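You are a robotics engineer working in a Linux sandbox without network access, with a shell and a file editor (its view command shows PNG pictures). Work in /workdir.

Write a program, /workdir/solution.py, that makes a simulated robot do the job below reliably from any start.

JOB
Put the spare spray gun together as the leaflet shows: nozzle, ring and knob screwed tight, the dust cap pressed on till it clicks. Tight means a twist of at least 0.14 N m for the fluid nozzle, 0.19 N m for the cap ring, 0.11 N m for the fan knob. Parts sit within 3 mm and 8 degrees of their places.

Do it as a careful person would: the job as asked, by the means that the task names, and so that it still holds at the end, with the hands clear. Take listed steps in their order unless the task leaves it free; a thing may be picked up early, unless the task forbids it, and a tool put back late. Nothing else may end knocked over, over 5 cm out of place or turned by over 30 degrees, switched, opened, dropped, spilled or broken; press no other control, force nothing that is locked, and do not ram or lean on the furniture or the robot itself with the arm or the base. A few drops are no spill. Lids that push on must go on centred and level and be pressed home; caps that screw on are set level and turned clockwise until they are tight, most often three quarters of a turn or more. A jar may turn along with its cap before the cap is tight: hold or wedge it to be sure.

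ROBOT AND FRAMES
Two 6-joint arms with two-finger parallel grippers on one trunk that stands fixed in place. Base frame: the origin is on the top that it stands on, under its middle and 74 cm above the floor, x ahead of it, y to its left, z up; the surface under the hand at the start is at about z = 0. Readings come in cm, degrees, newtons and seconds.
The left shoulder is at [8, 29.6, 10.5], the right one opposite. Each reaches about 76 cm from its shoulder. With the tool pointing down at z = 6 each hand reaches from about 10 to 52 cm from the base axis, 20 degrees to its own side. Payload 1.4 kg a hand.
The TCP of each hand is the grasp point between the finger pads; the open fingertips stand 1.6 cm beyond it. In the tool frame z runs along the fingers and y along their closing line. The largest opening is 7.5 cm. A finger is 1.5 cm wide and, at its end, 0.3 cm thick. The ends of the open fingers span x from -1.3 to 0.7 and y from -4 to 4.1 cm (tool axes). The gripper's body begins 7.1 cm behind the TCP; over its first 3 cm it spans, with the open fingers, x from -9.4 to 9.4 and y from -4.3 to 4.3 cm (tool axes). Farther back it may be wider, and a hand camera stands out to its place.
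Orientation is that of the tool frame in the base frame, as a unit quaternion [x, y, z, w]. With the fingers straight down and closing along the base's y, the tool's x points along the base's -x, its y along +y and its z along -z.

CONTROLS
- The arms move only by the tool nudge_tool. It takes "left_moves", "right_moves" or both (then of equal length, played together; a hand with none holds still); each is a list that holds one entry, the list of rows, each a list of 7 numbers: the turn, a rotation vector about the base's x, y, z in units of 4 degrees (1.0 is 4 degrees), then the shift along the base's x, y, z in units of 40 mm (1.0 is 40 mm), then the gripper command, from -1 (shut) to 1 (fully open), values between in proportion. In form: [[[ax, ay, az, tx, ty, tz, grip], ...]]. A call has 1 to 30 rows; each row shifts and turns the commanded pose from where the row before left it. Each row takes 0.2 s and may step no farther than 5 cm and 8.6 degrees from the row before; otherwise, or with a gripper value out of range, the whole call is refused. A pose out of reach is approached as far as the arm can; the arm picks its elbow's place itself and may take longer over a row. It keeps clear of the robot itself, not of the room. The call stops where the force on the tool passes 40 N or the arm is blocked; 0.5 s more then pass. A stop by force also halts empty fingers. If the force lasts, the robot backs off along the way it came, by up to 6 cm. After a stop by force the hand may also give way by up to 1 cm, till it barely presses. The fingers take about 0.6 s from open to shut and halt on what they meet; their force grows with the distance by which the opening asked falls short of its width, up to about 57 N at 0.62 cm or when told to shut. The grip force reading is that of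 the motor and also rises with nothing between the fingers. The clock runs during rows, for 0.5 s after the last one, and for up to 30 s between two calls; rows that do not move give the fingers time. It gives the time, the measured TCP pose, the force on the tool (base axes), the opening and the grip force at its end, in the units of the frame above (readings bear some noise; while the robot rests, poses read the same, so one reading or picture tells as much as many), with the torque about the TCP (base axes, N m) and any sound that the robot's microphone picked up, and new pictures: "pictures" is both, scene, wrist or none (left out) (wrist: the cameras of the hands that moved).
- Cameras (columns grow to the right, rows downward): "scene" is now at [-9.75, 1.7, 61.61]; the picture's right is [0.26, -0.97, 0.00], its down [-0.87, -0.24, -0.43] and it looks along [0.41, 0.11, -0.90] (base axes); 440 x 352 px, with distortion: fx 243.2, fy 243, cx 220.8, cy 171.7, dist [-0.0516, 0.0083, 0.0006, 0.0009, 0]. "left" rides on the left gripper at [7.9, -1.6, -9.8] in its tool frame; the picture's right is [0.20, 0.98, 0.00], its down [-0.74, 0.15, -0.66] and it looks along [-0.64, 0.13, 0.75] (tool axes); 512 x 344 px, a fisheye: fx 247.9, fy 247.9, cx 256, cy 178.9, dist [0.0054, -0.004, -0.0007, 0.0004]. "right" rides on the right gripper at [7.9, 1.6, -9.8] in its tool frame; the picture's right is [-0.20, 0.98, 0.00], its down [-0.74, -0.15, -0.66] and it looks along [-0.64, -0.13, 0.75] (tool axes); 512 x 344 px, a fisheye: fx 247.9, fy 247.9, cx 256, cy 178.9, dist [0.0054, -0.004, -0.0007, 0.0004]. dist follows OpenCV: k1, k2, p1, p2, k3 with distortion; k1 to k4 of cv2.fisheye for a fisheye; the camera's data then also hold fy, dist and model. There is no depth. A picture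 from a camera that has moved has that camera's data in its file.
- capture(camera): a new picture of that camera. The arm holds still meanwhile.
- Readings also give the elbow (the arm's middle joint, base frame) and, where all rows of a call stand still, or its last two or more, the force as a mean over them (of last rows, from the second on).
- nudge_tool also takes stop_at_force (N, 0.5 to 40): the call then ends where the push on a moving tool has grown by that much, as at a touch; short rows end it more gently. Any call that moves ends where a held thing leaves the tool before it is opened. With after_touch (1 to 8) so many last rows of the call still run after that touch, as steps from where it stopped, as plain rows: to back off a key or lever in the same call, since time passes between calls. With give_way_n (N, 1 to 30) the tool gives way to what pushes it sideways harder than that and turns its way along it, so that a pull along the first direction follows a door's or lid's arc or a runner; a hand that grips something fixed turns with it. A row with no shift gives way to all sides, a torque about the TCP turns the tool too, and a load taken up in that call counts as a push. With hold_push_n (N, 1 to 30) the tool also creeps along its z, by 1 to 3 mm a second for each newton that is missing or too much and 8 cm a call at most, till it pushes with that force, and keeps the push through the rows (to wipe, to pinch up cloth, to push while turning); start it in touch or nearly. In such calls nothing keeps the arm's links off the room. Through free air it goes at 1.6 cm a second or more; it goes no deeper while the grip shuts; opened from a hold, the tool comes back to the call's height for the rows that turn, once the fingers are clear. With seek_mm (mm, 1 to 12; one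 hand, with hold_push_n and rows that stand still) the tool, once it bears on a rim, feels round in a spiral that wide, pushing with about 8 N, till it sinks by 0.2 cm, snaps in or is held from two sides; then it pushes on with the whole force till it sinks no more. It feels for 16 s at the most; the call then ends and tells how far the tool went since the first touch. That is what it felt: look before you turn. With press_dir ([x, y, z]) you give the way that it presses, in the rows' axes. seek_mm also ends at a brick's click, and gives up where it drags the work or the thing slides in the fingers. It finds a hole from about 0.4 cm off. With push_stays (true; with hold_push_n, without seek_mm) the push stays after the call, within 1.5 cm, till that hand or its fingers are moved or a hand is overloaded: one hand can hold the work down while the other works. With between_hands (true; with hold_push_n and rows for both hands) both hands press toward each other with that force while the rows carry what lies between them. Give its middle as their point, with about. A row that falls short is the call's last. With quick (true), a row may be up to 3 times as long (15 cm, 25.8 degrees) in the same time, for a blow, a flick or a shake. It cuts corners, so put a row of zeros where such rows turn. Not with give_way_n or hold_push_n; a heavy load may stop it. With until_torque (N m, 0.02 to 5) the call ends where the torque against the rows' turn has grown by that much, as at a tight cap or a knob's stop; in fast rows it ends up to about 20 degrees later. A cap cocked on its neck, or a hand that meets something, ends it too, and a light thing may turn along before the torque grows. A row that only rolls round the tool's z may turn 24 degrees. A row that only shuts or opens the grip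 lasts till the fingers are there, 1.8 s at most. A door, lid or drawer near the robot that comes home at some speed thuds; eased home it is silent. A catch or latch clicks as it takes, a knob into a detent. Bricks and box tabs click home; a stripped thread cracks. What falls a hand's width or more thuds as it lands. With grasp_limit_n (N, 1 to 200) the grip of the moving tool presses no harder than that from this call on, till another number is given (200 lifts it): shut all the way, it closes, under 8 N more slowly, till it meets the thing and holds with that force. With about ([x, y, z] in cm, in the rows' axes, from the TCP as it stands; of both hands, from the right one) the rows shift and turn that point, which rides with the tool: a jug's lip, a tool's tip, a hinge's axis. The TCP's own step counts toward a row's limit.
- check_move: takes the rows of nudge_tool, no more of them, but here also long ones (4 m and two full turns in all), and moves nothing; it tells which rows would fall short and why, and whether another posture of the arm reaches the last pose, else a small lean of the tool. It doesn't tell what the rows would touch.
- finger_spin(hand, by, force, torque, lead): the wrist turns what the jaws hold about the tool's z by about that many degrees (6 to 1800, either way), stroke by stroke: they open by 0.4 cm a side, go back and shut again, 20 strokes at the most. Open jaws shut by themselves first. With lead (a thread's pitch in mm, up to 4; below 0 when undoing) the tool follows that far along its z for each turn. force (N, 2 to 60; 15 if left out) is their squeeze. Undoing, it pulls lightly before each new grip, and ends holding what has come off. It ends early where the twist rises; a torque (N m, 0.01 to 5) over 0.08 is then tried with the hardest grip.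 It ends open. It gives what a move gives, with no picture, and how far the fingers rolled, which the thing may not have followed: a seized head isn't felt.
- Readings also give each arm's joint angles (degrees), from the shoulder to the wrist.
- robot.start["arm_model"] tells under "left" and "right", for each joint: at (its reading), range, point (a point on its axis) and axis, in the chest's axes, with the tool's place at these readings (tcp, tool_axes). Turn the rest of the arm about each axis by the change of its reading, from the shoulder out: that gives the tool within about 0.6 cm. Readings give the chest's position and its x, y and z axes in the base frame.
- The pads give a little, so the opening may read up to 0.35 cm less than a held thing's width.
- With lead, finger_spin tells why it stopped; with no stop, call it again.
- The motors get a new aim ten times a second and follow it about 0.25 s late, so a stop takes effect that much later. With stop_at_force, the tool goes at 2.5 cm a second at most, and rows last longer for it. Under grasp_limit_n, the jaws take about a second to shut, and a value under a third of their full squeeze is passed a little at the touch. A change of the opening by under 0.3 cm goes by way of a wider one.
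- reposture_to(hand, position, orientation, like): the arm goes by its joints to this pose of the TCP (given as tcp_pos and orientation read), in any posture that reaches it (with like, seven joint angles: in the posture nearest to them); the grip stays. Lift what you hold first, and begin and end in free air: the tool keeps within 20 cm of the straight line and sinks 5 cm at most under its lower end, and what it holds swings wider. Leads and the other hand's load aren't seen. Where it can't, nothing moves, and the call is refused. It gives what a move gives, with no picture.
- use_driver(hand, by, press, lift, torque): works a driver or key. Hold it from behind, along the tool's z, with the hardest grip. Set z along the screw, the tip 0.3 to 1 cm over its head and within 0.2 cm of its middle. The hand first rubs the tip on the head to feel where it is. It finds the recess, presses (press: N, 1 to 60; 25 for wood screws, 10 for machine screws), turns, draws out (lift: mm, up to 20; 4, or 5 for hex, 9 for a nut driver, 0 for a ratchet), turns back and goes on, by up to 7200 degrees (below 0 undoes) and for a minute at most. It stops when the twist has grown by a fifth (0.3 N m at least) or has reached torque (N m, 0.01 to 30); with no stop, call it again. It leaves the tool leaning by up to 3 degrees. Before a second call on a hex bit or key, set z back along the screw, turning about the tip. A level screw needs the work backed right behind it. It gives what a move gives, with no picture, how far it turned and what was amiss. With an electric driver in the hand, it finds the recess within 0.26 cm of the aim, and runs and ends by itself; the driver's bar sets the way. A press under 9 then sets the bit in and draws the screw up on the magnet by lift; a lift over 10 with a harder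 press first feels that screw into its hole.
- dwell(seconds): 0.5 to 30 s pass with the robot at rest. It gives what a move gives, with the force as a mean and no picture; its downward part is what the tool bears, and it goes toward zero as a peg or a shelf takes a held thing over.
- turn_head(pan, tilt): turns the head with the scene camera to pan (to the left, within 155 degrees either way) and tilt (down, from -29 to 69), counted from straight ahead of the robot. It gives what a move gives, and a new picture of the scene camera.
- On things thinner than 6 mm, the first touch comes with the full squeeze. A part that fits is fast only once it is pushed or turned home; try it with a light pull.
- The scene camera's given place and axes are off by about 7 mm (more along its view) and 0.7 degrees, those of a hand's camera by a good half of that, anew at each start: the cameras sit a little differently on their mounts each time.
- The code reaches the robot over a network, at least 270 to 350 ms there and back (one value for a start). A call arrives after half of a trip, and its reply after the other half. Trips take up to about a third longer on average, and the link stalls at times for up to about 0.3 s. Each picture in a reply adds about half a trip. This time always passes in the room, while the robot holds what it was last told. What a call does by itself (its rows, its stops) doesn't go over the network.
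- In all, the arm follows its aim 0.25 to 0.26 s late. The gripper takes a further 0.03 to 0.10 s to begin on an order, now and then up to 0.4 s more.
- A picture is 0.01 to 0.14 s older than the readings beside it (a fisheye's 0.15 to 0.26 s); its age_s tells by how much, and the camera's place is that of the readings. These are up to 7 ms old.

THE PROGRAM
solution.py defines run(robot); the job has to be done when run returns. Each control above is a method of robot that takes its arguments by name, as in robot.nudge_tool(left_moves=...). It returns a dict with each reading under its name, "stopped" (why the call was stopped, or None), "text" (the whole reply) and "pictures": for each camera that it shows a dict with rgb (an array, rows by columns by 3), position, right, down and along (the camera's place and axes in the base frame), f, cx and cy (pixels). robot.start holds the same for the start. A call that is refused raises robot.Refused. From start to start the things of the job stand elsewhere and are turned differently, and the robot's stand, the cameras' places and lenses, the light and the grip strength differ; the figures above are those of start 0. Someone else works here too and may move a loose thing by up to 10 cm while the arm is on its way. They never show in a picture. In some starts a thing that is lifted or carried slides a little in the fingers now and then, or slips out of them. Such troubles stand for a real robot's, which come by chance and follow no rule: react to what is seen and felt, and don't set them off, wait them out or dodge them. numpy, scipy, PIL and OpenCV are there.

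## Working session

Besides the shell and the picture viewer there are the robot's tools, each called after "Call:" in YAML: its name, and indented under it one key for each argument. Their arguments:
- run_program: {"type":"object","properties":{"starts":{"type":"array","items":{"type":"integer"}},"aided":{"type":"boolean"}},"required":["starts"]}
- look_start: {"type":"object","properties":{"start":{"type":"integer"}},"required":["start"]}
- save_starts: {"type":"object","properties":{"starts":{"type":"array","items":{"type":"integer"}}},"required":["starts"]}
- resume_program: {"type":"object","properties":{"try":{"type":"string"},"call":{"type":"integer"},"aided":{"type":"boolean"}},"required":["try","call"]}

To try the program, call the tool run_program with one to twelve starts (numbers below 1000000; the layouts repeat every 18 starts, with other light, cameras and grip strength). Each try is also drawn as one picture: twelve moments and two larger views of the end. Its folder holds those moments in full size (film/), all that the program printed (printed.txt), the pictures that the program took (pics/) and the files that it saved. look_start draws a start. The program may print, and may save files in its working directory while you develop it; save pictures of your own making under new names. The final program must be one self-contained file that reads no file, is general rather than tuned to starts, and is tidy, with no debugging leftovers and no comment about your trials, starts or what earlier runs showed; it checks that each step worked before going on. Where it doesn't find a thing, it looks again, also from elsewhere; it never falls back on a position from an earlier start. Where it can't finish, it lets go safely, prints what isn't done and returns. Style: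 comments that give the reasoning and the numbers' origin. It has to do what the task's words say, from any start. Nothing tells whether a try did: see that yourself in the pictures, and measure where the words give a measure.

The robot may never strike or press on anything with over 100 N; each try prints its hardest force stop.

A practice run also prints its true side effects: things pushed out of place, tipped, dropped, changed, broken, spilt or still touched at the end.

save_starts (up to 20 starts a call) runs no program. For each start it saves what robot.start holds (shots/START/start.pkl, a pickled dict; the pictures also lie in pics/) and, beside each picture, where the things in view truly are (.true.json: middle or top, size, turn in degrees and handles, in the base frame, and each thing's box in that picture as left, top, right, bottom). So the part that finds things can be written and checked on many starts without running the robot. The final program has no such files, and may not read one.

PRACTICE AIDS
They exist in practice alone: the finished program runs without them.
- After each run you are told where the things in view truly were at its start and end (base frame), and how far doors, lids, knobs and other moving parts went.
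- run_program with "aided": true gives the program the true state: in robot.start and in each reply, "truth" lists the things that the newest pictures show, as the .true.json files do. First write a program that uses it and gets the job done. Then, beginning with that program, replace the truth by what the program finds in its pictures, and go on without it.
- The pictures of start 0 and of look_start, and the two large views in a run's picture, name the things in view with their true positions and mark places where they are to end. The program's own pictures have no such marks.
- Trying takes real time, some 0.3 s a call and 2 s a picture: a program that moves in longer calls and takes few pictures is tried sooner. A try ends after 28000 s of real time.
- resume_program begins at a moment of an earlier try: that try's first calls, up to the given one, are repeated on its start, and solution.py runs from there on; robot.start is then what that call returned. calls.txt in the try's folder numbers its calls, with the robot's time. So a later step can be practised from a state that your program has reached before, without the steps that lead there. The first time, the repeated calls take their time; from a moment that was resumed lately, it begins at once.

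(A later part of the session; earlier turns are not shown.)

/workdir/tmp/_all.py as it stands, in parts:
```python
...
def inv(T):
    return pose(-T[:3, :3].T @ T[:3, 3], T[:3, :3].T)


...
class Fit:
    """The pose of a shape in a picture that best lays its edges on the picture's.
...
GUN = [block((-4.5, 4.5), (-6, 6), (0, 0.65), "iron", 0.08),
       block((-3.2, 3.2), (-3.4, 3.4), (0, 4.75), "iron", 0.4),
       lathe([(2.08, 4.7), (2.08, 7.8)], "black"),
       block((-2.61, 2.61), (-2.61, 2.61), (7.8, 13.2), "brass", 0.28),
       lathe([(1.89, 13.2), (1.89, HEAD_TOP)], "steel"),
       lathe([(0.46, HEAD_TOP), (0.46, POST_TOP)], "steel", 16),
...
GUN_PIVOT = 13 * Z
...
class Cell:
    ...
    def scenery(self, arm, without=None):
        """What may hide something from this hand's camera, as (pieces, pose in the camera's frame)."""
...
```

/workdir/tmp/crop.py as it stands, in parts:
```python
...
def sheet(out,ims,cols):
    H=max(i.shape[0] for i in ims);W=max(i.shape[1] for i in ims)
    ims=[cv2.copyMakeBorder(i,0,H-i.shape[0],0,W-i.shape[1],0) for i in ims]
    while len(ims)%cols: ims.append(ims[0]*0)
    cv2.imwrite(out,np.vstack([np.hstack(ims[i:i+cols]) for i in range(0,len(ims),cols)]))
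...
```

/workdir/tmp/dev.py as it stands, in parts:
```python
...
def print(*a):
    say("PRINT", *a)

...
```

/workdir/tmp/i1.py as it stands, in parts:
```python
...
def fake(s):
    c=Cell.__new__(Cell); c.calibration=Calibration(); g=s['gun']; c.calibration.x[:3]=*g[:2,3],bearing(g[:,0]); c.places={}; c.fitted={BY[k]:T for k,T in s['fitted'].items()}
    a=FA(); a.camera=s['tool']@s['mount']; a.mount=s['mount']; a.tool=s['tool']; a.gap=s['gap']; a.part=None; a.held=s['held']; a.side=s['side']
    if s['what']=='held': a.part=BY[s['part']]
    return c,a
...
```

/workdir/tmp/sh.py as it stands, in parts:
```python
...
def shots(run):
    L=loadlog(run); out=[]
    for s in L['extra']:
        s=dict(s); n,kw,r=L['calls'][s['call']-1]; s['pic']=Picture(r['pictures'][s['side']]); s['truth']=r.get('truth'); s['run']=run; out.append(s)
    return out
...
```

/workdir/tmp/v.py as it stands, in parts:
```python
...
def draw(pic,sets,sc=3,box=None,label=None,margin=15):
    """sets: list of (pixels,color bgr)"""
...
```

```bash
cd /workdir && cat src/b_fit.py src/c_shapes.py; cat tmp/i1.py tmp/sh.py; ls runs/012_start14 runs/012_start14/pics | head -30
```

```text
# ---------------------------------------------------------------- fitting shapes to edges

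class Contour:
    """Points along the visible edges of a shape, with their outward normals in the picture."""

    def __init__(self, picture, pieces, T, others=(), spacing=2.5):
        eye = inv(T)[:3, 3]
        points, tangents, owners = [np.zeros((0, 3))], [np.zeros((0, 3))], []
        for piece in pieces:
            if isinstance(piece, Solid):
                if not piece.traced:
                    continue
                corners = piece.outline(eye)
            elif piece.faces(eye):
                corners = piece.points
            else:
                continue
            corners = np.vstack([corners, corners[:1]])
            rays = unit(corners - eye)
            along = np.r_[0, np.cumsum(np.linalg.norm(np.diff(rays, axis=0), axis=1))] * picture.f[0]
            at = np.arange(0.5, max(along[-1] // spacing, 16)) * along[-1] / max(along[-1] // spacing, 16)
            i = np.searchsorted(along, at) - 1
            step = corners[i + 1] - corners[i]
            points.append(corners[i] + step * ((at - along[i]) / (along[i + 1] - along[i]))[:, None])
            outward = np.cross(rays[0], rays[1]) @ (piece.middle - eye) < 0
            tangents.append(unit(step) * (1 if outward else -1))
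            owners += [piece] * len(at)
        points, tangents, owners = np.vstack(points), np.vstack(tangents), np.array(owners, object)
        seen = apply(T, points)
        pixels = picture.project(seen)
        t = unit(picture.project(apply(T, points + 0.01 * tangents)) - pixels)
        normals = np.stack([-t[:, 1], t[:, 0]], -1)
        # An edge counts where its own piece shows just inside it, and other material just outside.
        scene = [(pieces, T), *others]
        distance = np.linalg.norm(seen, axis=1)
        inner_depth, inner = first_hit(scene, picture.rays(pixels - 0.8 * normals))
        outer_depth, outer = first_hit(scene, picture.rays(pixels + 1.8 * normals))
        keep = picture.inside(pixels)
        for i, piece in enumerate(owners):
            if isinstance(piece, Solid):
                keep[i] &= inner[i] is piece and outer_depth[i] > distance[i] - 0.6
                keep[i] &= outer[i] is None or outer[i].material != piece.material
            else:
                keep[i] &= min(inner_depth[i], outer_depth[i]) > distance[i] - 0.6
        self.points, self.pixels, self.normals = points[keep], pixels[keep], normals[keep]
        self.owners = owners[keep]
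        self.materials = np.array([piece.material for piece in self.owners], str)


def edges_along(picture, contour, reach):
    """The four strongest colour steps within reach of each point: offsets (px) and strengths (0 to 1)."""
    steps = np.arange(-reach - 1.5, reach + 1.51, 0.5)
    n = contour.normals[:, None]
    line = contour.pixels[:, None] + steps[:, None] * n
    colours = sum(picture.sample(line + side * n[..., ::-1] * (1, -1)) for side in (-0.9, 0, 0.9)) / 3
    # Steps are judged against the local brightness, so that shade does not hide an edge.
    slope = np.linalg.norm(colours[:, 3:] + colours[:, 2:-1] - colours[:, 1:-2] - colours[:, :-3], axis=-1) / 2
    a, b, c = slope[:, :-2], slope[:, 1:-1], slope[:, 2:]
    offset = (steps[2:-3] + 0.25) + 0.25 * (a - c) / np.minimum(a - 2 * b + c, -1e-6)
    level = b / (9 + 0.04 * colours[:, 2:-3].mean(-1))
    strength = np.where((b > a) & (b >= c), level ** 2 / (1 + level ** 2), 0)
    strength *= np.minimum(1, 1.8 * b / (b.max(1, keepdims=True) + 1e-6)) ** 0.5
    best = np.argsort(-strength, axis=1)[:, :4]
    return np.take_along_axis(offset, best, 1), np.take_along_axis(strength, best, 1)


def match_edges(offsets, strengths, expected, width):
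    """For each point the likeliest edge near its expected offset, and how much to trust it."""
    likely = strengths * np.exp(-0.5 * ((offsets - expected[:, None]) / width) ** 2)
    pick = likely.argmax(1)[:, None]
    top = np.take_along_axis(likely, pick, 1)[:, 0]
    trust = top * top / (likely.sum(1) + 0.08) / (top + 0.25)
    return np.take_along_axis(offsets, pick, 1)[:, 0], trust


def pixel_jacobian(picture, contour, T, pivot):
    """Pixels along each normal for a shift (cm) and a turn (degrees) about the pivot, in the shape's axes."""
    seen = apply(T, contour.points)
    by_shift = np.stack([((picture.project(seen + 0.01 * T[:3, i]) - contour.pixels) * contour.normals).sum(1)
                         for i in range(3)], -1) / 0.01
    return np.hstack([by_shift, np.radians(np.cross(contour.points - pivot, by_shift))])


def moved(T, step, pivot):
    return T @ pose(step[:3]) @ about(pivot, step[3:])


def difference(T0, T, pivot):
    D = inv(T0) @ T
    return np.r_[apply(D, pivot) - pivot, rotvec(D)]


def turned_spread(axes, spread):
    """The covariance of shifts and turns whose spreads are given along these axes (columns)."""
    both = np.kron(np.eye(2), axes)
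    return both @ np.diag(np.square(spread)) @ both.T


class Fit:
    """The pose of a shape in a picture that best lays its edges on the picture's.

    spread: how far the pose may be from the prior (three shifts in cm, three turns in degrees).
    support: the share of the outline that lies on an edge; cov: the uncertainty that remains."""

    def __init__(self, picture, pieces, prior, spread, others=(), pivot=(0, 0, 0), start=None, reach=6):
        pivot = np.asarray(pivot, float)
        spread = np.asarray(spread, float)
        stiffness = np.linalg.inv(spread) if spread.ndim == 2 else np.diag(1 / spread ** 2)
        self.T = prior if start is None else start
        self.support, self.count, self.cov = 0.0, 0, np.linalg.inv(stiffness)
        for reach, widths in ((reach, np.geomspace(reach / 2, 1.2, 6)), (3, (1.2, 1, 0.8)), (2, (0.8, 0.7, 0.7))):
            self.contour = Contour(picture, pieces, self.T, others)
            if len(self.contour.points) < 8:
                self.support = 0.0
                return
            offsets, strengths = edges_along(picture, self.contour, reach)
            J = pixel_jacobian(picture, self.contour, self.T, pivot)
            off, step = difference(prior, self.T, pivot), np.zeros(6)
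            for width in np.repeat(widths, 2):
                found, trust = match_edges(offsets, strengths, J @ step, width)
                # Neighbouring points err alike, so each counts as if it were good to 1 px only.
                H = (J.T * trust) @ J + stiffness
                step = np.linalg.solve(H, J.T @ (trust * found) - stiffness @ off)
            self.T = moved(self.T, step, pivot)
        self.errors, self.trust = found - J @ step, trust
        self.support, self.count, self.cov = float(np.mean(np.minimum(trust / 0.5, 1))), len(trust), np.linalg.inv(H)

    @property
    def evidence(self):
        """Points on an edge speak for a pose, and points off one twice as much against it."""
        return self.count * (self.support - 2 / 3)


def slide_to_edges(picture, pieces, T, others=(), reach=24, likeness=None):
    """The pose turned about the camera to where the outline meets most edges: a start for Fit.

    likeness maps a material to a picture of how well each pixel suits it."""
    contour = Contour(picture, pieces, T, others, spacing=3.5)
    if len(contour.points) < 8:
        return T
    soft = cv2.GaussianBlur(picture.rgb, (0, 0), 1.0)
    scale = 9 + 0.04 * soft.mean(-1, keepdims=True)
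    gx, gy = (cv2.Sobel(soft, cv2.CV_32F, *d, ksize=3) / 4 / scale for d in ((1, 0), (0, 1)))
    pad = reach + 4
    side = 2 * reach + 1
    gx, gy = (np.pad(g, ((pad, pad), (pad, pad), (0, 0))) for g in (gx, gy))
    likeness = {name: np.pad(image, pad) for name, image in (likeness or {}).items()}
    score = np.zeros((side, side))

    def window(image, pixel):
        u, v = np.rint(pixel).astype(int) + 4
        return image[v:v + side, u:u + side]

    for pixel, n, material in zip(contour.pixels, contour.normals, contour.materials):
        level = ((window(gx, pixel) * n[0] + window(gy, pixel) * n[1]) ** 2).sum(-1)
        score += level / (1 + level)
        if material in likeness:
            score += window(likeness[material], pixel - 2.5 * n) - window(likeness[material], pixel + 2.5 * n)
    shifts = np.moveaxis(np.mgrid[-reach:reach + 1, -reach:reach + 1], 0, -1)[..., ::-1]
    score *= 1 - 0.1 * (shifts ** 2).sum(-1) / reach ** 2
    shift = shifts[np.unravel_index(score.argmax(), score.shape)]
    middle = contour.pixels.mean(0)
    return pose(R=turn(swing(picture.rays(middle), picture.rays(middle + shift)))) @ T


# ---------------------------------------------------------------- the hand

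def nominal_mount(side):
    """The hand camera's pose in the tool's frame, as the robot's description gives it."""
    s = 1 if side == "left" else -1
    right, along = unit(vec(0.203 * s, 0.979, 0)), unit(vec(-0.643, 0.1333 * s, 0.754))
    down = unit(np.cross(along, right))
    return pose((7.88, -1.6 * s, -9.77), np.array([np.cross(down, along), down, along]).T)


@lru_cache
def fingers(gap):
    """The two blades in the tool's frame; sizes are from their outlines in the hand cameras."""
    pieces = []
    for side in (1, -1):
        def section(z, front, back, inner, outer, back_outer):
            return [(x, side * (gap / 2 + y), z)
                    for x, y in ((front, inner), (front, outer), (back, inner), (back, back_outer))]
        tip = section(1.6, 0.4, -0.62, 0.03, 0.16, 0.16) + section(1.3, 0.7, -0.84, 0.03, 0.2, 0.17)
        bend = section(-1.17, 0.7, -2.66, 0.0, 0.62, 0.3)
        root = section(-4.3, 0.7, -4.96, 0.15, 1.84, 0.6)
        pieces += [Solid(tip + bend, "finger"), Solid(bend + root, "finger")]
    return pieces + [block((-9.4, 1), (-7, 7), (-10, -3.8), "finger", traced=False)]


TIP_BALLS = 12


def hand_balls(gap, camera):
    """Balls (x, y, z, radius) that cover the blades, tips first, the slides, the motor and the camera on its rod."""
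    blade = [(0.2, 0.1, 1.3, 0.3), (-0.5, 0.1, 1.2, 0.3), (0.2, 0.2, 0, 0.45), (-1.3, 0.2, 0, 0.45),
             (0.1, 0.4, -1.5, 0.6), (-2.3, 0.3, -1.5, 0.6), (0, 0.8, -3, 0.8), (-3.3, 0.6, -3, 0.8),
             (-0.2, 1.2, -5, 1.2), (-2.6, 1.2, -5, 1.2), (-5, 1, -5, 1.2),
             (-0.4, 1.2, -7, 1.4), (-3, 1.2, -7, 1.4), (-5.8, 1.2, -7, 1.4), (-8.6, 0.8, -7, 1.3)]
    balls = [(x, side * (gap / 2 + y), z, r) for x, y, z, r in blade for side in (1, -1)]
    balls += [(x, y, -8.6, 1.9) for x in (-8, -5.5, -3, -0.6) for y in (-2.7, 0, 2.7)]
    balls += [(-4.4, 0, z, 3.3) for z in (-12, -15, -18)] + [(-8.4, 0, -11, 1.8)]
    balls += [(x, camera[1], -11.5, 0.9) for x in (1, 3, 5, 7)]
    return np.array(balls + [(*(camera + (1.0, 0, -1.1)), 2.3)])


# ---------------------------------------------------------------- the gun and the leaflet

# The gun's frame: z up its axis from the table, x away from the labels, the FAN arm along -y.
# All sizes were measured by fitting these shapes to hand-camera pictures from many sides.
HEAD_TOP, POST_TOP, NEEDLE_TOP = 15.2, 17.2, 18.3
STUD, ARM_TOP, STUD_TOP = vec(0, -6.62, 0), 12.0, 13.2


def label(x, ys, zs):
    return Mark([(x, ys[0], zs[0]), (x, ys[1], zs[0]), (x, ys[1], zs[1]), (x, ys[0], zs[1])], -X, "label")


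GUN = [block((-4.5, 4.5), (-6, 6), (0, 0.65), "iron", 0.08),
       block((-3.2, 3.2), (-3.4, 3.4), (0, 4.75), "iron", 0.4),
       lathe([(2.08, 4.7), (2.08, 7.8)], "black"),
       block((-2.61, 2.61), (-2.61, 2.61), (7.8, 13.2), "brass", 0.28),
       lathe([(1.89, 13.2), (1.89, HEAD_TOP)], "steel"),
       lathe([(0.46, HEAD_TOP), (0.46, POST_TOP)], "steel", 16),
       lathe([(0.1, POST_TOP), (0.1, NEEDLE_TOP)], "steel", 8, traced=False),
       block((-1.4, 1.4), (-8.05, -2.3), (9.2, ARM_TOP), "steel", 0.2),
       lathe([(0.32, ARM_TOP), (0.32, STUD_TOP)], "steel", 12, at=STUD),
       block((2.6, 4.2), (-1.9, 1.9), (9, 12.5), "pipes", traced=False),
       label(-2.63, (-2, 2), (9.9, 11.08))]
GUN_ROOM = [box((-4.5, 4.5), (-6, 6), (0, 1)), box((-3.5, 3.5), (-3.5, 3.5), (0, 4.8)), pillar(2.2, (4, 8)),
            box((-2.7, 4.4), (-2.7, 2.7), (7.8, 13.2)), box((-1.5, 1.5), (-8.1, 0), (9.2, ARM_TOP)),
            pillar(0.35, (ARM_TOP, STUD_TOP), STUD), pillar(1.9, (13, HEAD_TOP)), pillar(0.5, (15, NEEDLE_TOP))]

# The leaflet's frame: x along its lower edge, y toward its back. The sheet is 42 x 30 cm and leans
# by 30 degrees on a foot. Its print, from dark (#) to blank (.), is what the search looks for.
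LEAFLET = Solid([(x, y, z) for x in (-21, 21) for y, z in ((-9.65, 0), (5.5, 26.5), (6, 26.5), (9.65, 0))], "paper")
LEAFLET_ROOM = [box((-21, 21), (0, 30.6), (-0.4, 0), pose((0, -9.65, 0), turn(X * 60))),
                box((-21, 21), (-1, 9.7), (0, 14))]
LEAFLET_PRINT = (
    ".+.+++.++..+.+++.++..++.++................",
    ".+++.+++++.+++++++...+++++................",
    ".+.......#....+#+#.....+.#....+++#....+#+.",
    ".+.......+...+++++...+...+...+++++...++#+.",
    "...+#+....................................",
    "...###++..................................",
    "...###++...+##......+.......#+......##....",
    "..+####.....+.......+.......+.......#+....",
    ".+######...+++.....+##......++......++....",
    "...++++...++#+++...+##+....+##+....+#++...",
    ".........++++++++.+++++++.+++++....++++++.",
    ".#....##+#....##+#....##+........+++.+++..",
    ".+...++++....+++.+...+.+...+#+............",
    ".................+.........+##............",
    "...+#+......++...+..+......###+#+######+..",
    "...###+....+##...#..#+.....###+#+#####+#+.",
    "...+##......#+...++.+.....+####..######+..",
    "...+##+....+##...+++++...+######..........",
    "..+#+++++..+##+..+++++....+++##...........",
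    "+++++++++.++++++++++.+++++++++++++++++++++",
)
from sh import *
class FA: pass
def fake(s):
    c=Cell.__new__(Cell); c.calibration=Calibration(); g=s['gun']; c.calibration.x[:3]=*g[:2,3],bearing(g[:,0]); c.places={}; c.fitted={BY[k]:T for k,T in s['fitted'].items()}
    a=FA(); a.camera=s['tool']@s['mount']; a.mount=s['mount']; a.tool=s['tool']; a.gap=s['gap']; a.part=None; a.held=s['held']; a.side=s['side']
    if s['what']=='held': a.part=BY[s['part']]
    return c,a
def tr(s,name):
    t=s['truth']; t=t['things'] if isinstance(t,dict) else t
    for x in t or []:
        if x['name']==name: return x
RUNS=[os.path.basename(r) for r in sorted(glob.glob('/workdir/runs/01[01]_*'))]
if __name__=='__main__':
  rows=[]
  for r in RUNS:
    for s in shots(r):
        if s['what']!='after': continue
        c,a=fake(s); p=BY[s['part']]
        c.room=Room(); c.calibration.update=lambda *k:True
        # refit camera to gun
        f=Fit(s['pic'],GUN,inv(a.camera)@c.gun,(0.2,0.2,0.2,0.6,0.6,0.6),c.scenery(a,'gun'),GUN_PIVOT,reach=5)
        if f.support>0.7 and f.count>80: a.camera=c.gun@inv(f.T)
        T=c.sight_fitted(a,s['pic'],p); t=tr(s,p.name)
        rows.append((p.name,r,f'gun {f.support:.2f}/{f.count}',None if T is None else (np.round(T[:3,3]-p.axis,2).tolist(),round(lean_of(T),1),round(bearing((c.gun@T)[:,0]))),t and (t['foot_top_z'][0],t['tilt'],t['yaw'])))
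  for x in sorted(rows,key=lambda x:x[0]): print(*x)
from dims import *
BY={p.name:p for p in PARTS}
def shots(run):
    L=loadlog(run); out=[]
    for s in L['extra']:
        s=dict(s); n,kw,r=L['calls'][s['call']-1]; s['pic']=Picture(r['pictures'][s['side']]); s['truth']=r.get('truth'); s['run']=run; out.append(s)
    return out
def partpose(s):
    cam=s['tool']@s['mount']
    if s['what'] in('held','gripped'): return inv(s['mount'])@s['held']
    if s['what']=='table': return inv(cam)@s['place']
    return inv(cam)@s['gun']@s['fitted'][s['part']]
def tile(s,half=45,sc=3,dots=True):
    p=BY[s['part']]; T=partpose(s); pic=s['pic']; c=pic.project(apply(T,p.middle)); c=np.clip(c,half,pic.size-half-1).astype(int)
    con=Contour(pic,p.pieces,T,[(fingers(round(s['gap'],1)),inv(s['mount']))],spacing=4)
    return draw(pic,[(con.pixels,(0,255,0))] if dots else [],sc,(*(c-half),*(c+half)),f"{s['call']} {s['what']}")
if __name__=='__main__':
    S=[s for r in sys.argv[1].split(',') for s in shots(r) if len(sys.argv)<3 or s['part'].endswith(sys.argv[2])]
    half=int(sys.argv[3]) if len(sys.argv)>3 else 45
    sheet('/workdir/tmp/a.png',[tile(s,half,int(round(125/half))) for s in S],6)
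runs/012_start14:
calls.txt
dbg.txt
film
film.png
log.pkl
pics
printed.txt
solution.py

runs/012_start14/pics:
000_left.json
000_left.png
000_right.json
000_right.png
000_scene.json
000_scene.png
004_scene.json
004_scene.png
007_left.json
007_left.png
010_left.json
010_left.png
012_left.json
012_left.png
015_left.json
015_left.png
018_left.json
018_left.png
021_left.json
```

```bash
cd /workdir && cat src/a_geom.py src/g_find.py
```

```text
from functools import lru_cache

import cv2
import numpy as np
from scipy.sparse.csgraph import dijkstra
from scipy.spatial import ConvexHull
from scipy.spatial.distance import cdist
from scipy.spatial.transform import Rotation

X, Y, Z = np.eye(3)


# ---------------------------------------------------------------- poses (4 x 4, cm)

def vec(*values):
    return np.array(values, float)


def unit(v):
    return v / (np.linalg.norm(v, axis=-1, keepdims=True) + 1e-12)


def turn(rotvec_deg):
    return Rotation.from_rotvec(rotvec_deg, degrees=True).as_matrix()


def rotvec(R):
    return Rotation.from_matrix(R[:3, :3]).as_rotvec(degrees=True)


def pose(p=(0, 0, 0), R=np.eye(3)):
    T = np.eye(4)
    T[:3, :3], T[:3, 3] = R, p
    return T


def inv(T):
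    return pose(-T[:3, :3].T @ T[:3, 3], T[:3, :3].T)


def apply(T, points):
    return np.asarray(points, float) @ T[:3, :3].T + T[:3, 3]


def shifted(T, d):
    return pose(T[:3, 3] + d, T[:3, :3])


def about(point, rotvec_deg):
    """The motion that turns everything about a point."""
    R = turn(rotvec_deg)
    return pose(point - R @ point, R)


def bearing(v):
    return np.degrees(np.arctan2(v[1], v[0]))


def wrap(angle, period=360.0):
    return (angle + period / 2) % period - period / 2


def angle_between(a, b):
    return np.degrees(np.arccos(np.clip(unit(a) @ unit(b), -1, 1)))


def swing(a, b):
    """The shortest rotation vector that takes direction a to b."""
    return unit(np.cross(a, b)) * angle_between(a, b)


# ---------------------------------------------------------------- pictures

class Picture:
    """One picture with its lens. T is the camera's pose as the robot reads it."""

    def __init__(self, data):
        u, _, v = np.linalg.svd(np.array([data["right"], data["down"], data["along"]], float).T)
        self.T = pose(data["position"], u @ v)
        self.f = vec(data["f"], data.get("fy", data["f"]))
        self.c = vec(data["cx"], data["cy"])
        self.k = np.array(data["dist"], float)
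        self.fisheye = data["model"] == "fisheye"
        self.rgb = np.ascontiguousarray(data["rgb"]).astype(np.float32)
        self.size = vec(*self.rgb.shape[1::-1])

    def project(self, points):
        """Pixels of points that are given in the camera's frame."""
        x, y, z = np.moveaxis(points, -1, 0)
        k = self.k
        if self.fisheye:
            r = np.hypot(x, y) + 1e-12
            t = np.arctan2(r, z)
            s = np.minimum(t * t, 2.0)
            g = t * (1 + s * (k[0] + s * (k[1] + s * (k[2] + s * k[3])))) / r
            return np.stack([x * g, y * g], -1) * self.f + self.c
        x, y = x / np.maximum(z, 1e-3), y / np.maximum(z, 1e-3)
        s = np.minimum(x * x + y * y, 3.0)
        g = 1 + s * (k[0] + s * (k[1] + s * k[4]))
        return np.stack([x * g + 2 * k[2] * x * y + k[3] * (s + 2 * x * x),
                         y * g + k[2] * (s + 2 * y * y) + 2 * k[3] * x * y], -1) * self.f + self.c

    def rays(self, pixels):
        """Unit rays in the camera's frame: the projection, undone step by step."""
        goal = (np.asarray(pixels, float) - self.c) / self.f
        m = goal.copy()
        for _ in range(3 if self.fisheye else 8):
            r = np.linalg.norm(m, axis=-1, keepdims=True) + 1e-12
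            ray = (np.concatenate([m * np.sin(r) / r, np.cos(r)], -1) if self.fisheye
                   else unit(np.concatenate([m, np.ones_like(r)], -1)))
            m = m + goal - (self.project(ray) - self.c) / self.f
        return ray

    def inside(self, pixels, border=3):
        """The fisheye's round frame lies 262 px from the picture's middle."""
        ok = np.all((pixels > border) & (pixels < self.size - 1 - border), -1)
        return ok & (np.linalg.norm(pixels - self.c, axis=-1) < 255) if self.fisheye else ok

    def sample(self, pixels, image=None):
        image = self.rgb if image is None else image
        grid = pixels.reshape(-1, pixels.shape[-2] if pixels.ndim > 2 else 1, 2).astype(np.float32)
        values = cv2.remap(image, grid, None, cv2.INTER_CUBIC, borderMode=cv2.BORDER_REPLICATE)
        return values.reshape(pixels.shape[:-1] + image.shape[2:])


# ---------------------------------------------------------------- shapes

class Solid:
    """A convex piece of one material. Its outline is traced unless it only hides things."""

    def __init__(self, points, material, traced=True):
        hull = ConvexHull(points)
        self.points = np.asarray(points, float)[hull.vertices]
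        self.planes = np.unique(hull.equations.round(5), axis=0)
        self.middle = self.points.mean(0)
        self.radius = np.linalg.norm(self.points - self.middle, axis=1).max()
        self.material, self.traced = material, traced

    def depth(self, eye, rays):
        """How far each ray from the eye goes till it enters; infinite where it misses."""
        out = np.full(len(rays), np.inf)
        near = np.linalg.norm(np.cross(rays, self.middle - eye), axis=1) < self.radius
        if near.any():
            slope = rays[near] @ self.planes[:, :3].T
            t = -(self.planes[:, :3] @ eye + self.planes[:, 3]) / np.where(np.abs(slope) < 1e-9, 1e-9, slope)
            enter = np.where(slope < -1e-9, t, -np.inf).max(1)
            leave = np.where(slope < -1e-9, np.inf, t).min(1)
            out[near] = np.where((enter < leave) & (enter > 0), enter, np.inf)
        return out

    def outline(self, eye):
        """The corners of the silhouette as the eye sees it, in their order."""
        w = unit(self.middle - eye)
        u = unit(np.cross(w, X if abs(w[0]) < 0.8 else Y))
        d = self.points - eye
        flat = np.stack([d @ u, d @ np.cross(w, u)], -1) / np.maximum(d @ w, 1e-3)[:, None]
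        return self.points[cv2.convexHull((1000 * flat).astype(np.float32), returnPoints=False)[:, 0]]


class Mark:
    """A closed line on a flat face: the rim of a hole or of a label."""

    def __init__(self, points, normal, material):
        self.points, self.normal, self.material = np.asarray(points, float), np.asarray(normal, float), material
        self.middle = self.points.mean(0)

    def faces(self, eye):
        return unit(eye - self.middle) @ self.normal > 0.2


def circle(radius, z, n=40, at=(0, 0)):
    a = np.arange(n) * 2 * np.pi / n
    return np.stack([at[0] + radius * np.cos(a), at[1] + radius * np.sin(a), np.full(n, z)], -1)


def lathe(profile, material, n=40, at=(0, 0), traced=True):
    """A turned piece from its (radius, height) corners."""
    return Solid(np.vstack([circle(r, z, n, at) for r, z in profile]), material, traced)


def block(xs, ys, zs, material, bevel=0.0, traced=True):
    """A box whose edges are rounded with the given radius."""
    round_ = np.unique(unit(vec(*np.ndindex(3, 3, 3))[1:]).round(6), axis=0) if bevel else np.zeros((1, 3))
    low, high = np.array([xs, ys, zs], float).T
    corners = [np.where(side, high - bevel, low + bevel) + bevel * round_ * np.where(side, 1, -1)
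               for side in np.ndindex(2, 2, 2)]
    return Solid(np.vstack(corners), material, traced)


def box(xs, ys, zs, frame=np.eye(4)):
    """An obstacle: its pose, its half sizes, and a radius that is added sideways."""
    low, high = np.array([xs, ys, zs], float).T
    return frame @ pose((low + high) / 2), (high - low) / 2, 0.0


def pillar(radius, zs, at=(0, 0)):
    return pose((at[0], at[1], np.mean(zs))), vec(0, 0, (zs[1] - zs[0]) / 2), radius


def first_hit(scene, rays):
    """Depth, and piece, that each ray meets first. A scene lists (pieces, pose in the camera's frame)."""
    depth, hit = np.full(len(rays), np.inf), np.full(len(rays), None)
    for pieces, T in scene:
        eye, local = inv(T)[:3, 3], rays @ T[:3, :3]
        for piece in pieces:
            if isinstance(piece, Solid):
                d = piece.depth(eye, local)
                hit[d < depth] = piece
                depth = np.minimum(depth, d)
    return depth, hit


# ---------------------------------------------------------------- finding things

def on_table(x, y, heading):
    return pose((x, y, 0), turn(Z * heading))


def onto_plane(picture, camera, pixels, z):
    """Where the rays of these pixels meet the level plane at height z."""
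    rays = picture.rays(pixels) @ camera[:3, :3].T
    return camera[:3, 3] + rays * ((z - camera[2, 3]) / np.minimum(rays[..., 2], -1e-3))[..., None]


def brass_likeness(picture):
    r, g, b = np.moveaxis(cv2.GaussianBlur(picture.rgb, (0, 0), 0.8), -1, 0)
    warm = (r + g) / 2
    return np.clip(((warm - b) / (warm + 10) - 0.22) / 0.15, 0, 1) * (g > 0.65 * r)


def placed_points(points, places):
    """Points of a thing, for many places (x, y, heading) on the table."""
    c, s = (f(np.radians(places[:, 2:])) for f in (np.cos, np.sin))
    x, y, z = points.T
    return np.stack([places[:, :1] + c * x - s * y, places[:, 1:2] + s * x + c * y, np.tile(z, (len(places), 1))], -1)


def grid(*ranges):
    return np.stack(np.meshgrid(*[np.arange(*r) for r in ranges], indexing="ij"), -1).reshape(-1, len(ranges))


def find_leaflet(picture, camera, hidden):
    """The leaflet's pose and how well its print correlates there. hidden marks the robot's pixels."""
    shade = np.array([["#+.".index(c) for c in row] for row in LEAFLET_PRINT], np.float32)
    row, column = np.indices(shade.shape)
    up = 30.4 - 1.5 * (row + 0.5)
    face = np.stack([column - 20.5, -9.65 + 0.5 * up, 0.866 * up], -1)
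    view = inv(camera)

    def scores(places, blur, stride):
        grey = cv2.GaussianBlur(picture.rgb.mean(-1), (0, 0), blur)
        model = cv2.GaussianBlur(shade, (0, 0), blur / 3)[::stride, ::2].ravel()
        pixels = picture.project(apply(view, placed_points(face[::stride, ::2].reshape(-1, 3), places)))
        u, v = np.moveaxis(np.clip(np.rint(pixels), 0, picture.size - 1).astype(int), -1, 0)
        seen = picture.inside(pixels, 0) & ~hidden[v, u]
        n = seen.sum(1, keepdims=True) + 1e-6
        a, b = ((w - (w * seen).sum(1, keepdims=True) / n) * seen for w in (grey[v, u], model))
        return (a * b).sum(1) / np.sqrt((a * a).sum(1) * (b * b).sum(1) + 1e-6) * (n[:, 0] / len(model)) ** 0.3

    places = grid((30, 80, 2.0), (-50, 60, 2.0), (-150, -20, 6.0))
    coarse = np.concatenate([scores(chunk, 3.5, 2) for chunk in np.array_split(places, 20)])
    best = (-1, None)
    for place in places[np.argsort(-coarse)[:8]]:
        for step, blur in ((1, 2.2), (0.5, 1.2), (0.25, 1.2)):
            near = place + grid((-2, 3), (-2, 3), (-2, 3)) * vec(1, 1, 2) * step
            score = scores(near, blur, 1)
            place = near[score.argmax()]
        best = max(best, (score.max(), place), key=lambda found: found[0])
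    return on_table(*best[1]), best[0]


def find_gun(picture, camera, hidden):
    """The gun's pose and the support of its outline: it is sought under each patch of brass colour."""
    brass = brass_likeness(picture) * ~hidden
    count, _, stats, middles = cv2.connectedComponentsWithStats((brass > 0.5).astype(np.uint8))
    grey = picture.rgb.mean(-1)
    likeness = {"brass": brass, "iron": np.clip(2.2 - 2.2 * grey / np.median(grey), 0, 1)}
    view, best = inv(camera), (None, 0.0)
    for i in np.argsort(-stats[1:, cv2.CC_STAT_AREA])[:4] + 1:
        spot = onto_plane(picture, camera, middles[i], 10.5)
        for heading in range(-90, 121, 15):
            prior = view @ on_table(*spot[:2], heading)
            start = slide_to_edges(picture, GUN, prior, reach=5, likeness=likeness)
            fit = Fit(picture, GUN, prior, (2, 2, 0.8, 0.7, 0.7, 10), start=start, reach=4)
            brass_edge = fit.contour.materials == "brass"
            inside = picture.sample(fit.contour.pixels - 2 * fit.contour.normals, brass)[brass_edge]
            score = fit.support * (0.5 + 0.5 * min(1, 2 * inside.sum() / max(len(inside), 1)))
            if score > best[1]:
                T = camera @ fit.T
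                best = on_table(T[0, 3], T[1, 3], bearing(T[:, 0])), score
    return best


def covered(picture, T, pieces, grow=0):
    """The pixels of a shape whose pose in the camera's frame is T."""
    mask = np.zeros(picture.rgb.shape[:2], np.uint8)
    for piece in pieces:
        corners = piece.outline(inv(T)[:3, 3]) if isinstance(piece, Solid) else piece.points
        if len(corners) < 16:
            corners = np.linspace(corners, np.roll(corners, -1, 0), 6, endpoint=False, axis=1).reshape(-1, 3)
        seen = apply(T, corners)
        pixels = np.rint(picture.project(seen[seen[:, 2] > -0.3 * np.linalg.norm(seen, axis=1)])).astype(np.int32)
        if len(pixels) > 2:
            cv2.fillPoly(mask, [pixels], 1)
    return cv2.dilate(mask, np.ones((2 * grow + 1,) * 2)) > 0


def ramp(value, low, high):
    return np.clip((value - low) / (high - low), 0, 1)


# Hue (degrees), its tolerance, and the saturations from which a colour begins to count and counts fully.
# They were measured against the table's colour.
HUES = {"blue": (-105, 25, 0.08, 0.18), "red": (28, 11, 0.2, 0.35), "yellow": (74, 13, 0.17, 0.28),
        "gold": (70, 14, 0.05, 0.12), "brown": (45, 13, 0.06, 0.13)}
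WORK_AREA = vec(2, -60), vec(64, 60)


class View:
    """A picture from a known place, in which to find parts. Its colours are taken against the table's.

    scenery: the known things, as (pieces, pose in the camera's frame); hidden: the pixels that they cover."""

    def __init__(self, picture, camera, scenery, hidden):
        self.picture, self.camera, self.scenery = picture, camera, scenery
        self.pixels = np.moveaxis(np.indices(hidden.shape)[::-1], 0, -1).astype(float)
        self.rays = picture.rays(self.pixels[::2, ::2]) @ camera[:3, :3].T
        self.shown = ~hidden & picture.inside(self.pixels, 0)
        soft = cv2.GaussianBlur(picture.rgb, (0, 0), 0.7) + 6
        samples = soft[::2, ::2][self.over_table(0)[1]]
        samples = np.log(samples if len(samples) > 200 else soft[self.shown])
        table = np.median(samples, 0)
        for width in (0.08, 0.04, 0.025):
            d = samples - table
            weight = np.exp(-0.5 * (d.var(1) * 3 / width ** 2 + (d.mean(1) / 0.25) ** 2)) + 1e-12
            table = weight @ samples / weight.sum()
        colour = soft / np.exp(table).astype(np.float32)
        self.level = colour.mean(-1)
        r, g, b = np.moveaxis(colour, -1, 0) / (3 * self.level)
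        self.hue, self.saturation = np.degrees(np.arctan2((r + g) / 2 - b, r - g)), np.hypot((r + g) / 2 - b, r - g)
        small = np.clip(np.where(self.shown, self.level, 0.9)[::3, ::3] * 128, 0, 255).astype(np.uint8)
        around = cv2.medianBlur(small, 25 if picture.fisheye else 9).astype(np.float32) / 128
        self.contrast = self.level / cv2.resize(around + 0.01, hidden.shape[::-1])
        # Things have crisp edges; the table and the shadows on it have none.
        shade = np.log(self.level + 0.15)
        self.detail = cv2.GaussianBlur(np.abs(cv2.GaussianBlur(shade, (0, 0), 0.7) - cv2.GaussianBlur(shade, (0, 0), 1.8)), (0, 0), 1)
        self.board = self.likeness("brown")
        self.bare = ramp(self.saturation, 0.06, 0.035) * ramp(self.level, 0.35, 0.5) * ramp(self.level, 1.35, 1.2)

    def over_table(self, z):
        """For every other pixel: its spot at height z, and whether that shows and is within the arms' reach."""
        spots = self.camera[:3, 3] + self.rays * ((z - self.camera[2, 3]) / np.minimum(self.rays[..., 2:], -1e-3))
        return spots, self.shown[::2, ::2] & np.all((spots[..., :2] > WORK_AREA[0]) & (spots[..., :2] < WORK_AREA[1]), -1)

    def likeness(self, colour, on_peg=False):
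        if colour in HUES:
            hue, width, low, high = HUES[colour]
            return ramp(np.abs(wrap(self.hue - hue)), 1.6 * width, 0.8 * width) * ramp(self.saturation, low, high)
        plain = ramp(self.saturation, 0.1, 0.05)
        if colour == "black":
            return plain * ramp(self.level, 0.55, 0.35)
        if colour == "white":
            if not on_peg:
                return plain * ramp(self.contrast, 1.1, 1.3)
            return ramp(self.saturation, 0.13, 0.07) * ramp(self.level, 0.45, 0.75) * self.board_outline()
        return ramp(self.detail, 0.005, 0.02)

    def board_outline(self):
        """The pixels within the outline of the largest patch of the peg board's colour."""
        mask = np.zeros(self.shown.shape, np.uint8)
        patches = cv2.findContours(((self.board > 0.5) & self.shown).astype(np.uint8), cv2.RETR_EXTERNAL, cv2.CHAIN_APPROX_SIMPLE)[0]
        if patches:
            cv2.fillPoly(mask, [cv2.convexHull(max(patches, key=cv2.contourArea))], 1)
        return cv2.erode(mask, np.ones((3, 3)))

    def blobs(self, part, z, allowed):
        """Spots where a patch of the part's size has its colour and the surroundings have not, best first."""
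        spots, usable = self.over_table(z + part.height / 2)
        usable[usable] = allowed(spots[usable])
        spots, (u, v) = spots[usable], self.pixels[::2, ::2][usable].T
        size = np.sqrt(part.radius * (part.radius + part.height) / 2) * self.picture.f[0]
        size = size / np.linalg.norm(spots - self.camera[:3, 3], axis=1)
        likeness, shown = self.likeness(part.colour, z > 1), self.shown | (part is NOZZLE)
        sums = [cv2.integral(image.astype(np.float32)) for image in (likeness * shown, shown)]

        def total(half):
            u0, u1 = (np.clip(np.rint(u + 0.5 + s * half), 0, self.picture.size[0]).astype(int) for s in (-1, 1))
            v0, v1 = (np.clip(np.rint(v + 0.5 + s * half), 0, self.picture.size[1]).astype(int) for s in (-1, 1))
            return np.array([s[v1, u1] - s[v0, u1] - s[v1, u0] + s[v0, u0] for s in sums])

        halo = 3 * (part is NOZZLE)
        inner, outer = total(0.8 * size + halo / 3), total(1.7 * size + 1.5 * halo) - total(1.1 * size + halo)
        response = inner[0] / (0.7 * inner[1] + 0.3 * (1.6 * size) ** 2 + 1) - outer[0] / (outer[1] + 1)
        while len(response) and response.max() > 0.12:
            best = response.argmax()
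            yield spots[best] * (1, 1, 0) + z * Z
            response[np.hypot(u - u[best], v - v[best]) < 2 * size[best]] = 0

    def match(self, part, T, spins=(0,), doubt=0.45, expected=False):
        """Fits the part near a pose, from starts that are spun about the vertical. Gives a score (0 to 1) and the pose.

        doubt: how far off (in the part's radii) it may be; expected: it was seen there before.
        The score weighs its edges, and its colour inside against outside."""
        view, fits, raised = inv(self.camera), [], part.lowest(T) > 1.4
        likeness, middle, lying = self.likeness(part.colour, raised), apply(T, part.middle), abs(T[2, 2]) < 0.5
        size = part.radius * self.picture.f[0] / np.linalg.norm(middle - self.camera[:3, 3])
        for spin in spins if size > 9 or lying else spins[:1]:
            spun = about(middle, Z * spin) @ T
            start = slide_to_edges(self.picture, part.pieces, view @ spun, self.scenery, int(size * doubt) + 2,
                                   {part.colour: likeness * (part is not NOZZLE)})
            spread = turned_spread(spun[:3, :3].T, (3, 3, 0.2, 0.7, 0.7, 20 if part.period or lying else 0.1))
            spread[5, 5] += 30 ** 2 * (lying and part is AIR_CAP)
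            fits.append(Fit(self.picture, part.pieces, view @ spun, spread, self.scenery, part.middle, start, reach=3))
        fit = max(fits, key=lambda fit: fit.evidence)
        solids = [piece for piece in part.pieces if isinstance(piece, Solid)]
        away = cv2.distanceTransform((~covered(self.picture, fit.T, solids)).astype(np.uint8), cv2.DIST_L2, 3)
        inside, rim = self.shown & (away == 0), self.shown & (away > 1.5) & (away < 0.3 * size + 3.5)
        holes = [piece for piece in part.pieces if piece.material == "hole" and piece.faces(inv(fit.T)[:3, 3])]
        body = inside & ~covered(self.picture, fit.T, holes)
        if min(body.sum(), rim.sum()) < 5:
            return 0.0, None
        ground = (self.board if raised else np.maximum(self.bare, self.board * (part.lowest(T) > 0.4)))[rim].mean()
        score = (fit.support * ramp(inside.sum() / size ** 2 / (1 + part.height / part.radius), 0.12, 0.75)
                 * ramp(ground, 0.1, 0.5 if raised else 0.8))
        if part is NOZZLE:
            # Its colour is nearly the table's, so it has to be the one crisp thing in smooth surroundings.
            beyond = (away > 4) & (away < 0.4 * size + 7) & (self.shown | (not expected))
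            around = np.percentile(np.r_[self.detail[beyond], 0], 50 if expected else 85)
            score *= ramp(around / np.percentile(self.detail[inside], 70), 0.7, 0.3)
            score *= ramp(inside.sum() / size ** 2, 1.5, 2.5) * ramp(self.saturation[inside].mean(), 0.07, 0.045)
            score *= ramp(np.median(self.contrast[inside]), 0.35, 0.5)
        else:
            score *= ramp(likeness[body].mean() - likeness[rim].mean(), 0, 0.35 if part is SEAL else 0.6)
        return score, self.camera @ fit.T

    def find(self, part, levels, allowed, leans=(0,)):
        """The best (score, pose) for the part resting at one of these levels and leans, on a spot that is allowed."""
        best = 0.0, None
        for z in levels:
            for spot, _ in zip(self.blobs(part, z, allowed), range(6 if len(leans) == 1 else 3)):
                for lean in leans if z < 1.4 else [0]:
                    spins = range(0, 360 if lean % 180 else part.period or 1, 30)
                    found = self.match(part, part.resting(turn(Y * lean), spot), spins)
                    best = max(best, found, key=lambda found: found[0])
                if best[0] > 0.8:
                    return best
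        return best
```

```bash
cd /workdir/tmp && cat dims.py | head -60; cat > j1.py <<'EOF'
from sh import *
from i1 import fake
ims=[]
for run,calls in (('012_start14',(284,286,324,362)),):
  for s in shots(run):
    if s['call'] in calls:
        c,a=fake(s)
        f=Fit(s['pic'],GUN,inv(a.camera)@c.gun,(0.4,0.4,0.4,1.2,1.2,1.2),c.scenery(a,'gun'),GUN_PIVOT,reach=5)
        print(s['call'],f.support,f.count)
        ims.append(draw(s['pic'],[(f.contour.pixels,(0,255,0))],2,(106,60,406,344),str(s['call'])))
sheet('/workdir/tmp/a.png',ims,2)
EOF
python j1.py
```

```text
# generic calibration of model dimensions over many pictures, poses marginalised
from v import *
def calibrate(build,P,obs,free,iters=5,reach=4,prior=0.3,width=0.9,verbose=True):
    """build(P,o)->(pieces,others(T)); obs: dict(pic,T,prior,spread,pivot)"""
    P=dict(P)
    for it in range(iters):
        H=np.eye(len(free))/prior**2; g=np.zeros(len(free)); sup=[]; rms=[]
        for o in obs:
            pic=o['pic']; pieces,oth=build(P,o); pv=np.array(o.get('pivot',(0,0,0)),float)
            f=Fit(pic,pieces,o['prior'],o['spread'],oth,pv,start=o['T'],reach=reach); o['T']=f.T; o['fit']=f
            if f.support<0.1: continue
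            c=Contour(pic,pieces,f.T,oth); off,st=edges_along(pic,c,reach)
            found,tr=match_edges(off,st,np.zeros(len(off)),width if it>1 else 2*width)
            J=pixel_jacobian(pic,c,f.T,pv)
            eye=inv(f.T)[:3,3]; idx={id(p):i for i,p in enumerate(pieces)}; own=np.array([idx[id(p)] for p in c.owners])
            def dist(pcs,only):
                out=np.zeros(len(own))
                for i in only:
                    m=own==i
                    if not m.any(): continue
                    p=pcs[i]; q=p.outline(eye) if isinstance(p,Solid) else p.points
                    # signed offset along the normal to the outline, on the tangent plane
                    px=c.pixels[m]; n=c.normals[m]
                    q=np.vstack([q,q[:1]]); q=np.vstack([np.linspace(q[k],q[k+1],12,endpoint=False) if np.linalg.norm(q[k]-q[k+1])>.4 else q[k:k+1] for k in range(len(q)-1)]+[q[:1]])
                    a=pic.project(apply(f.T,q)); A=a[:-1]; B=a[1:]-A
                    t=np.clip(((px[:,None]-A)*B).sum(-1)/((B*B).sum(-1)+1e-12),0,1); D=A+t[...,None]*B-px[:,None]
                    k=(D*D).sum(-1).argmin(1); out[m]=(D[np.arange(len(k)),k]*n).sum(-1)
                return out
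            K=[]
            for k in free:
                p2=build({**P,k:P[k]+0.02},o)[0]
                ch=[i for i,(a,b) in enumerate(zip(pieces,p2)) if a.points.shape!=b.points.shape or np.abs(a.points-b.points).max()>1e-9]
                K.append((dist(p2,ch)-dist(pieces,ch))/0.02)
            K=np.array(K).T
            S=np.diag(1/np.array(o['spread'],float)**2); d=difference(o['prior'],f.T,pv)
            Hpp=(J.T*tr)@J+S; Hpk=(J.T*tr)@K; gp=J.T@(tr*found)-S@d
            H+=(K.T*tr)@K-Hpk.T@np.linalg.solve(Hpp,Hpk); g+=K.T@(tr*found)-Hpk.T@np.linalg.solve(Hpp,gp)
            sup.append(f.support); rms.append(np.sqrt((tr*found**2).sum()/tr.sum()))
        d=np.linalg.solve(H,g)
        for k,x in zip(free,d): P[k]+=float(np.clip(x,-.25,.25))
        if verbose: print(it,'n',len(sup),'support',np.mean(sup).round(3),'rms',np.mean(rms).round(3),'step',np.abs(d).max().round(3),flush=True)
    sd=np.sqrt(np.diag(np.linalg.inv(H)))
    print(', '.join(f'{k}={P[k]:.3f}({s:.3f})' for k,s in zip(free,sd)))
    return P
def overlay(pic,f,sc=3,box=None,label=None):
    c=f.contour; good=f.trust>0.3
    return draw(pic,[(c.pixels[good],(0,255,0)),(c.pixels[~good],(0,0,255))],sc,box,label)
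MOUNT={'left':pose([7.88,-1.6,-9.77],Rotation.from_matrix(np.array([[0.203,0.9792,0],[-0.7385,0.1533,-0.6566],[-0.643,0.1333,0.7542]]).T).as_matrix()),
'right':pose([7.88,1.6,-9.77],Rotation.from_matrix(np.array([[-0.203,0.9792,0],[-0.7385,-0.1533,-0.6566],[-0.643,-0.1333,0.7542]]).T).as_matrix())}
def toolfit(pic,h,gap=7.5):
    T=inv(MOUNT[h]); F=fingers(gap)
    S=slide_to_edges(pic,F,T,reach=20,likeness={'finger':np.clip((90-pic.rgb.mean(-1))/30,0,1)})
    return Fit(pic,F,T,[.35,.35,.35,.35,.35,.35],pivot=MOUNT[h][:3,3],start=S,reach=8)
def brassy(pic):
    r,g,b=np.moveaxis(cv2.GaussianBlur(pic.rgb,(0,0),1),-1,0)
    return np.clip((((r+g)/2-b)/((r+g)/2+10)-0.2)/0.15,0,1)*(g>0.65*r)
GP=dict(px=4.35,py=5.95,pt=.8,qx=3.05,qy=3.3,qt=4.7,qv=.25,nr=2.1,bx=2.6,by=2.55,bb=8.0,bt=13.2,bv=.2,hr=1.85,ht=15.2,pr=.43,post=17.2,tip=18.3,er=.1,ax=1.3,ay=8.0,ab=9.3,at=12.05,av=.15,sy=6.64,sr=.3,st=13.24,ly=1.8,l0=10,l1=11.1,lx=.02,f0=4.75,f1=6.6,fz0=10.1,fz1=11.2,pcx=0,pcy=0)
def gunmodel(P,o=None):
    g=type('g',(),P)
    S=[block((g.pcx-g.px,g.pcx+g.px),(g.pcy-g.py,g.pcy+g.py),(0,g.pt),'iron',.08),block((-g.qx,g.qx),(-g.qy,g.qy),(0,g.qt),'iron',g.qv),
284 0.9323689544342288 17
286 0.9187870735145703 68
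324 0.9651863811452391 26
362 0.9726709870392289 78
```

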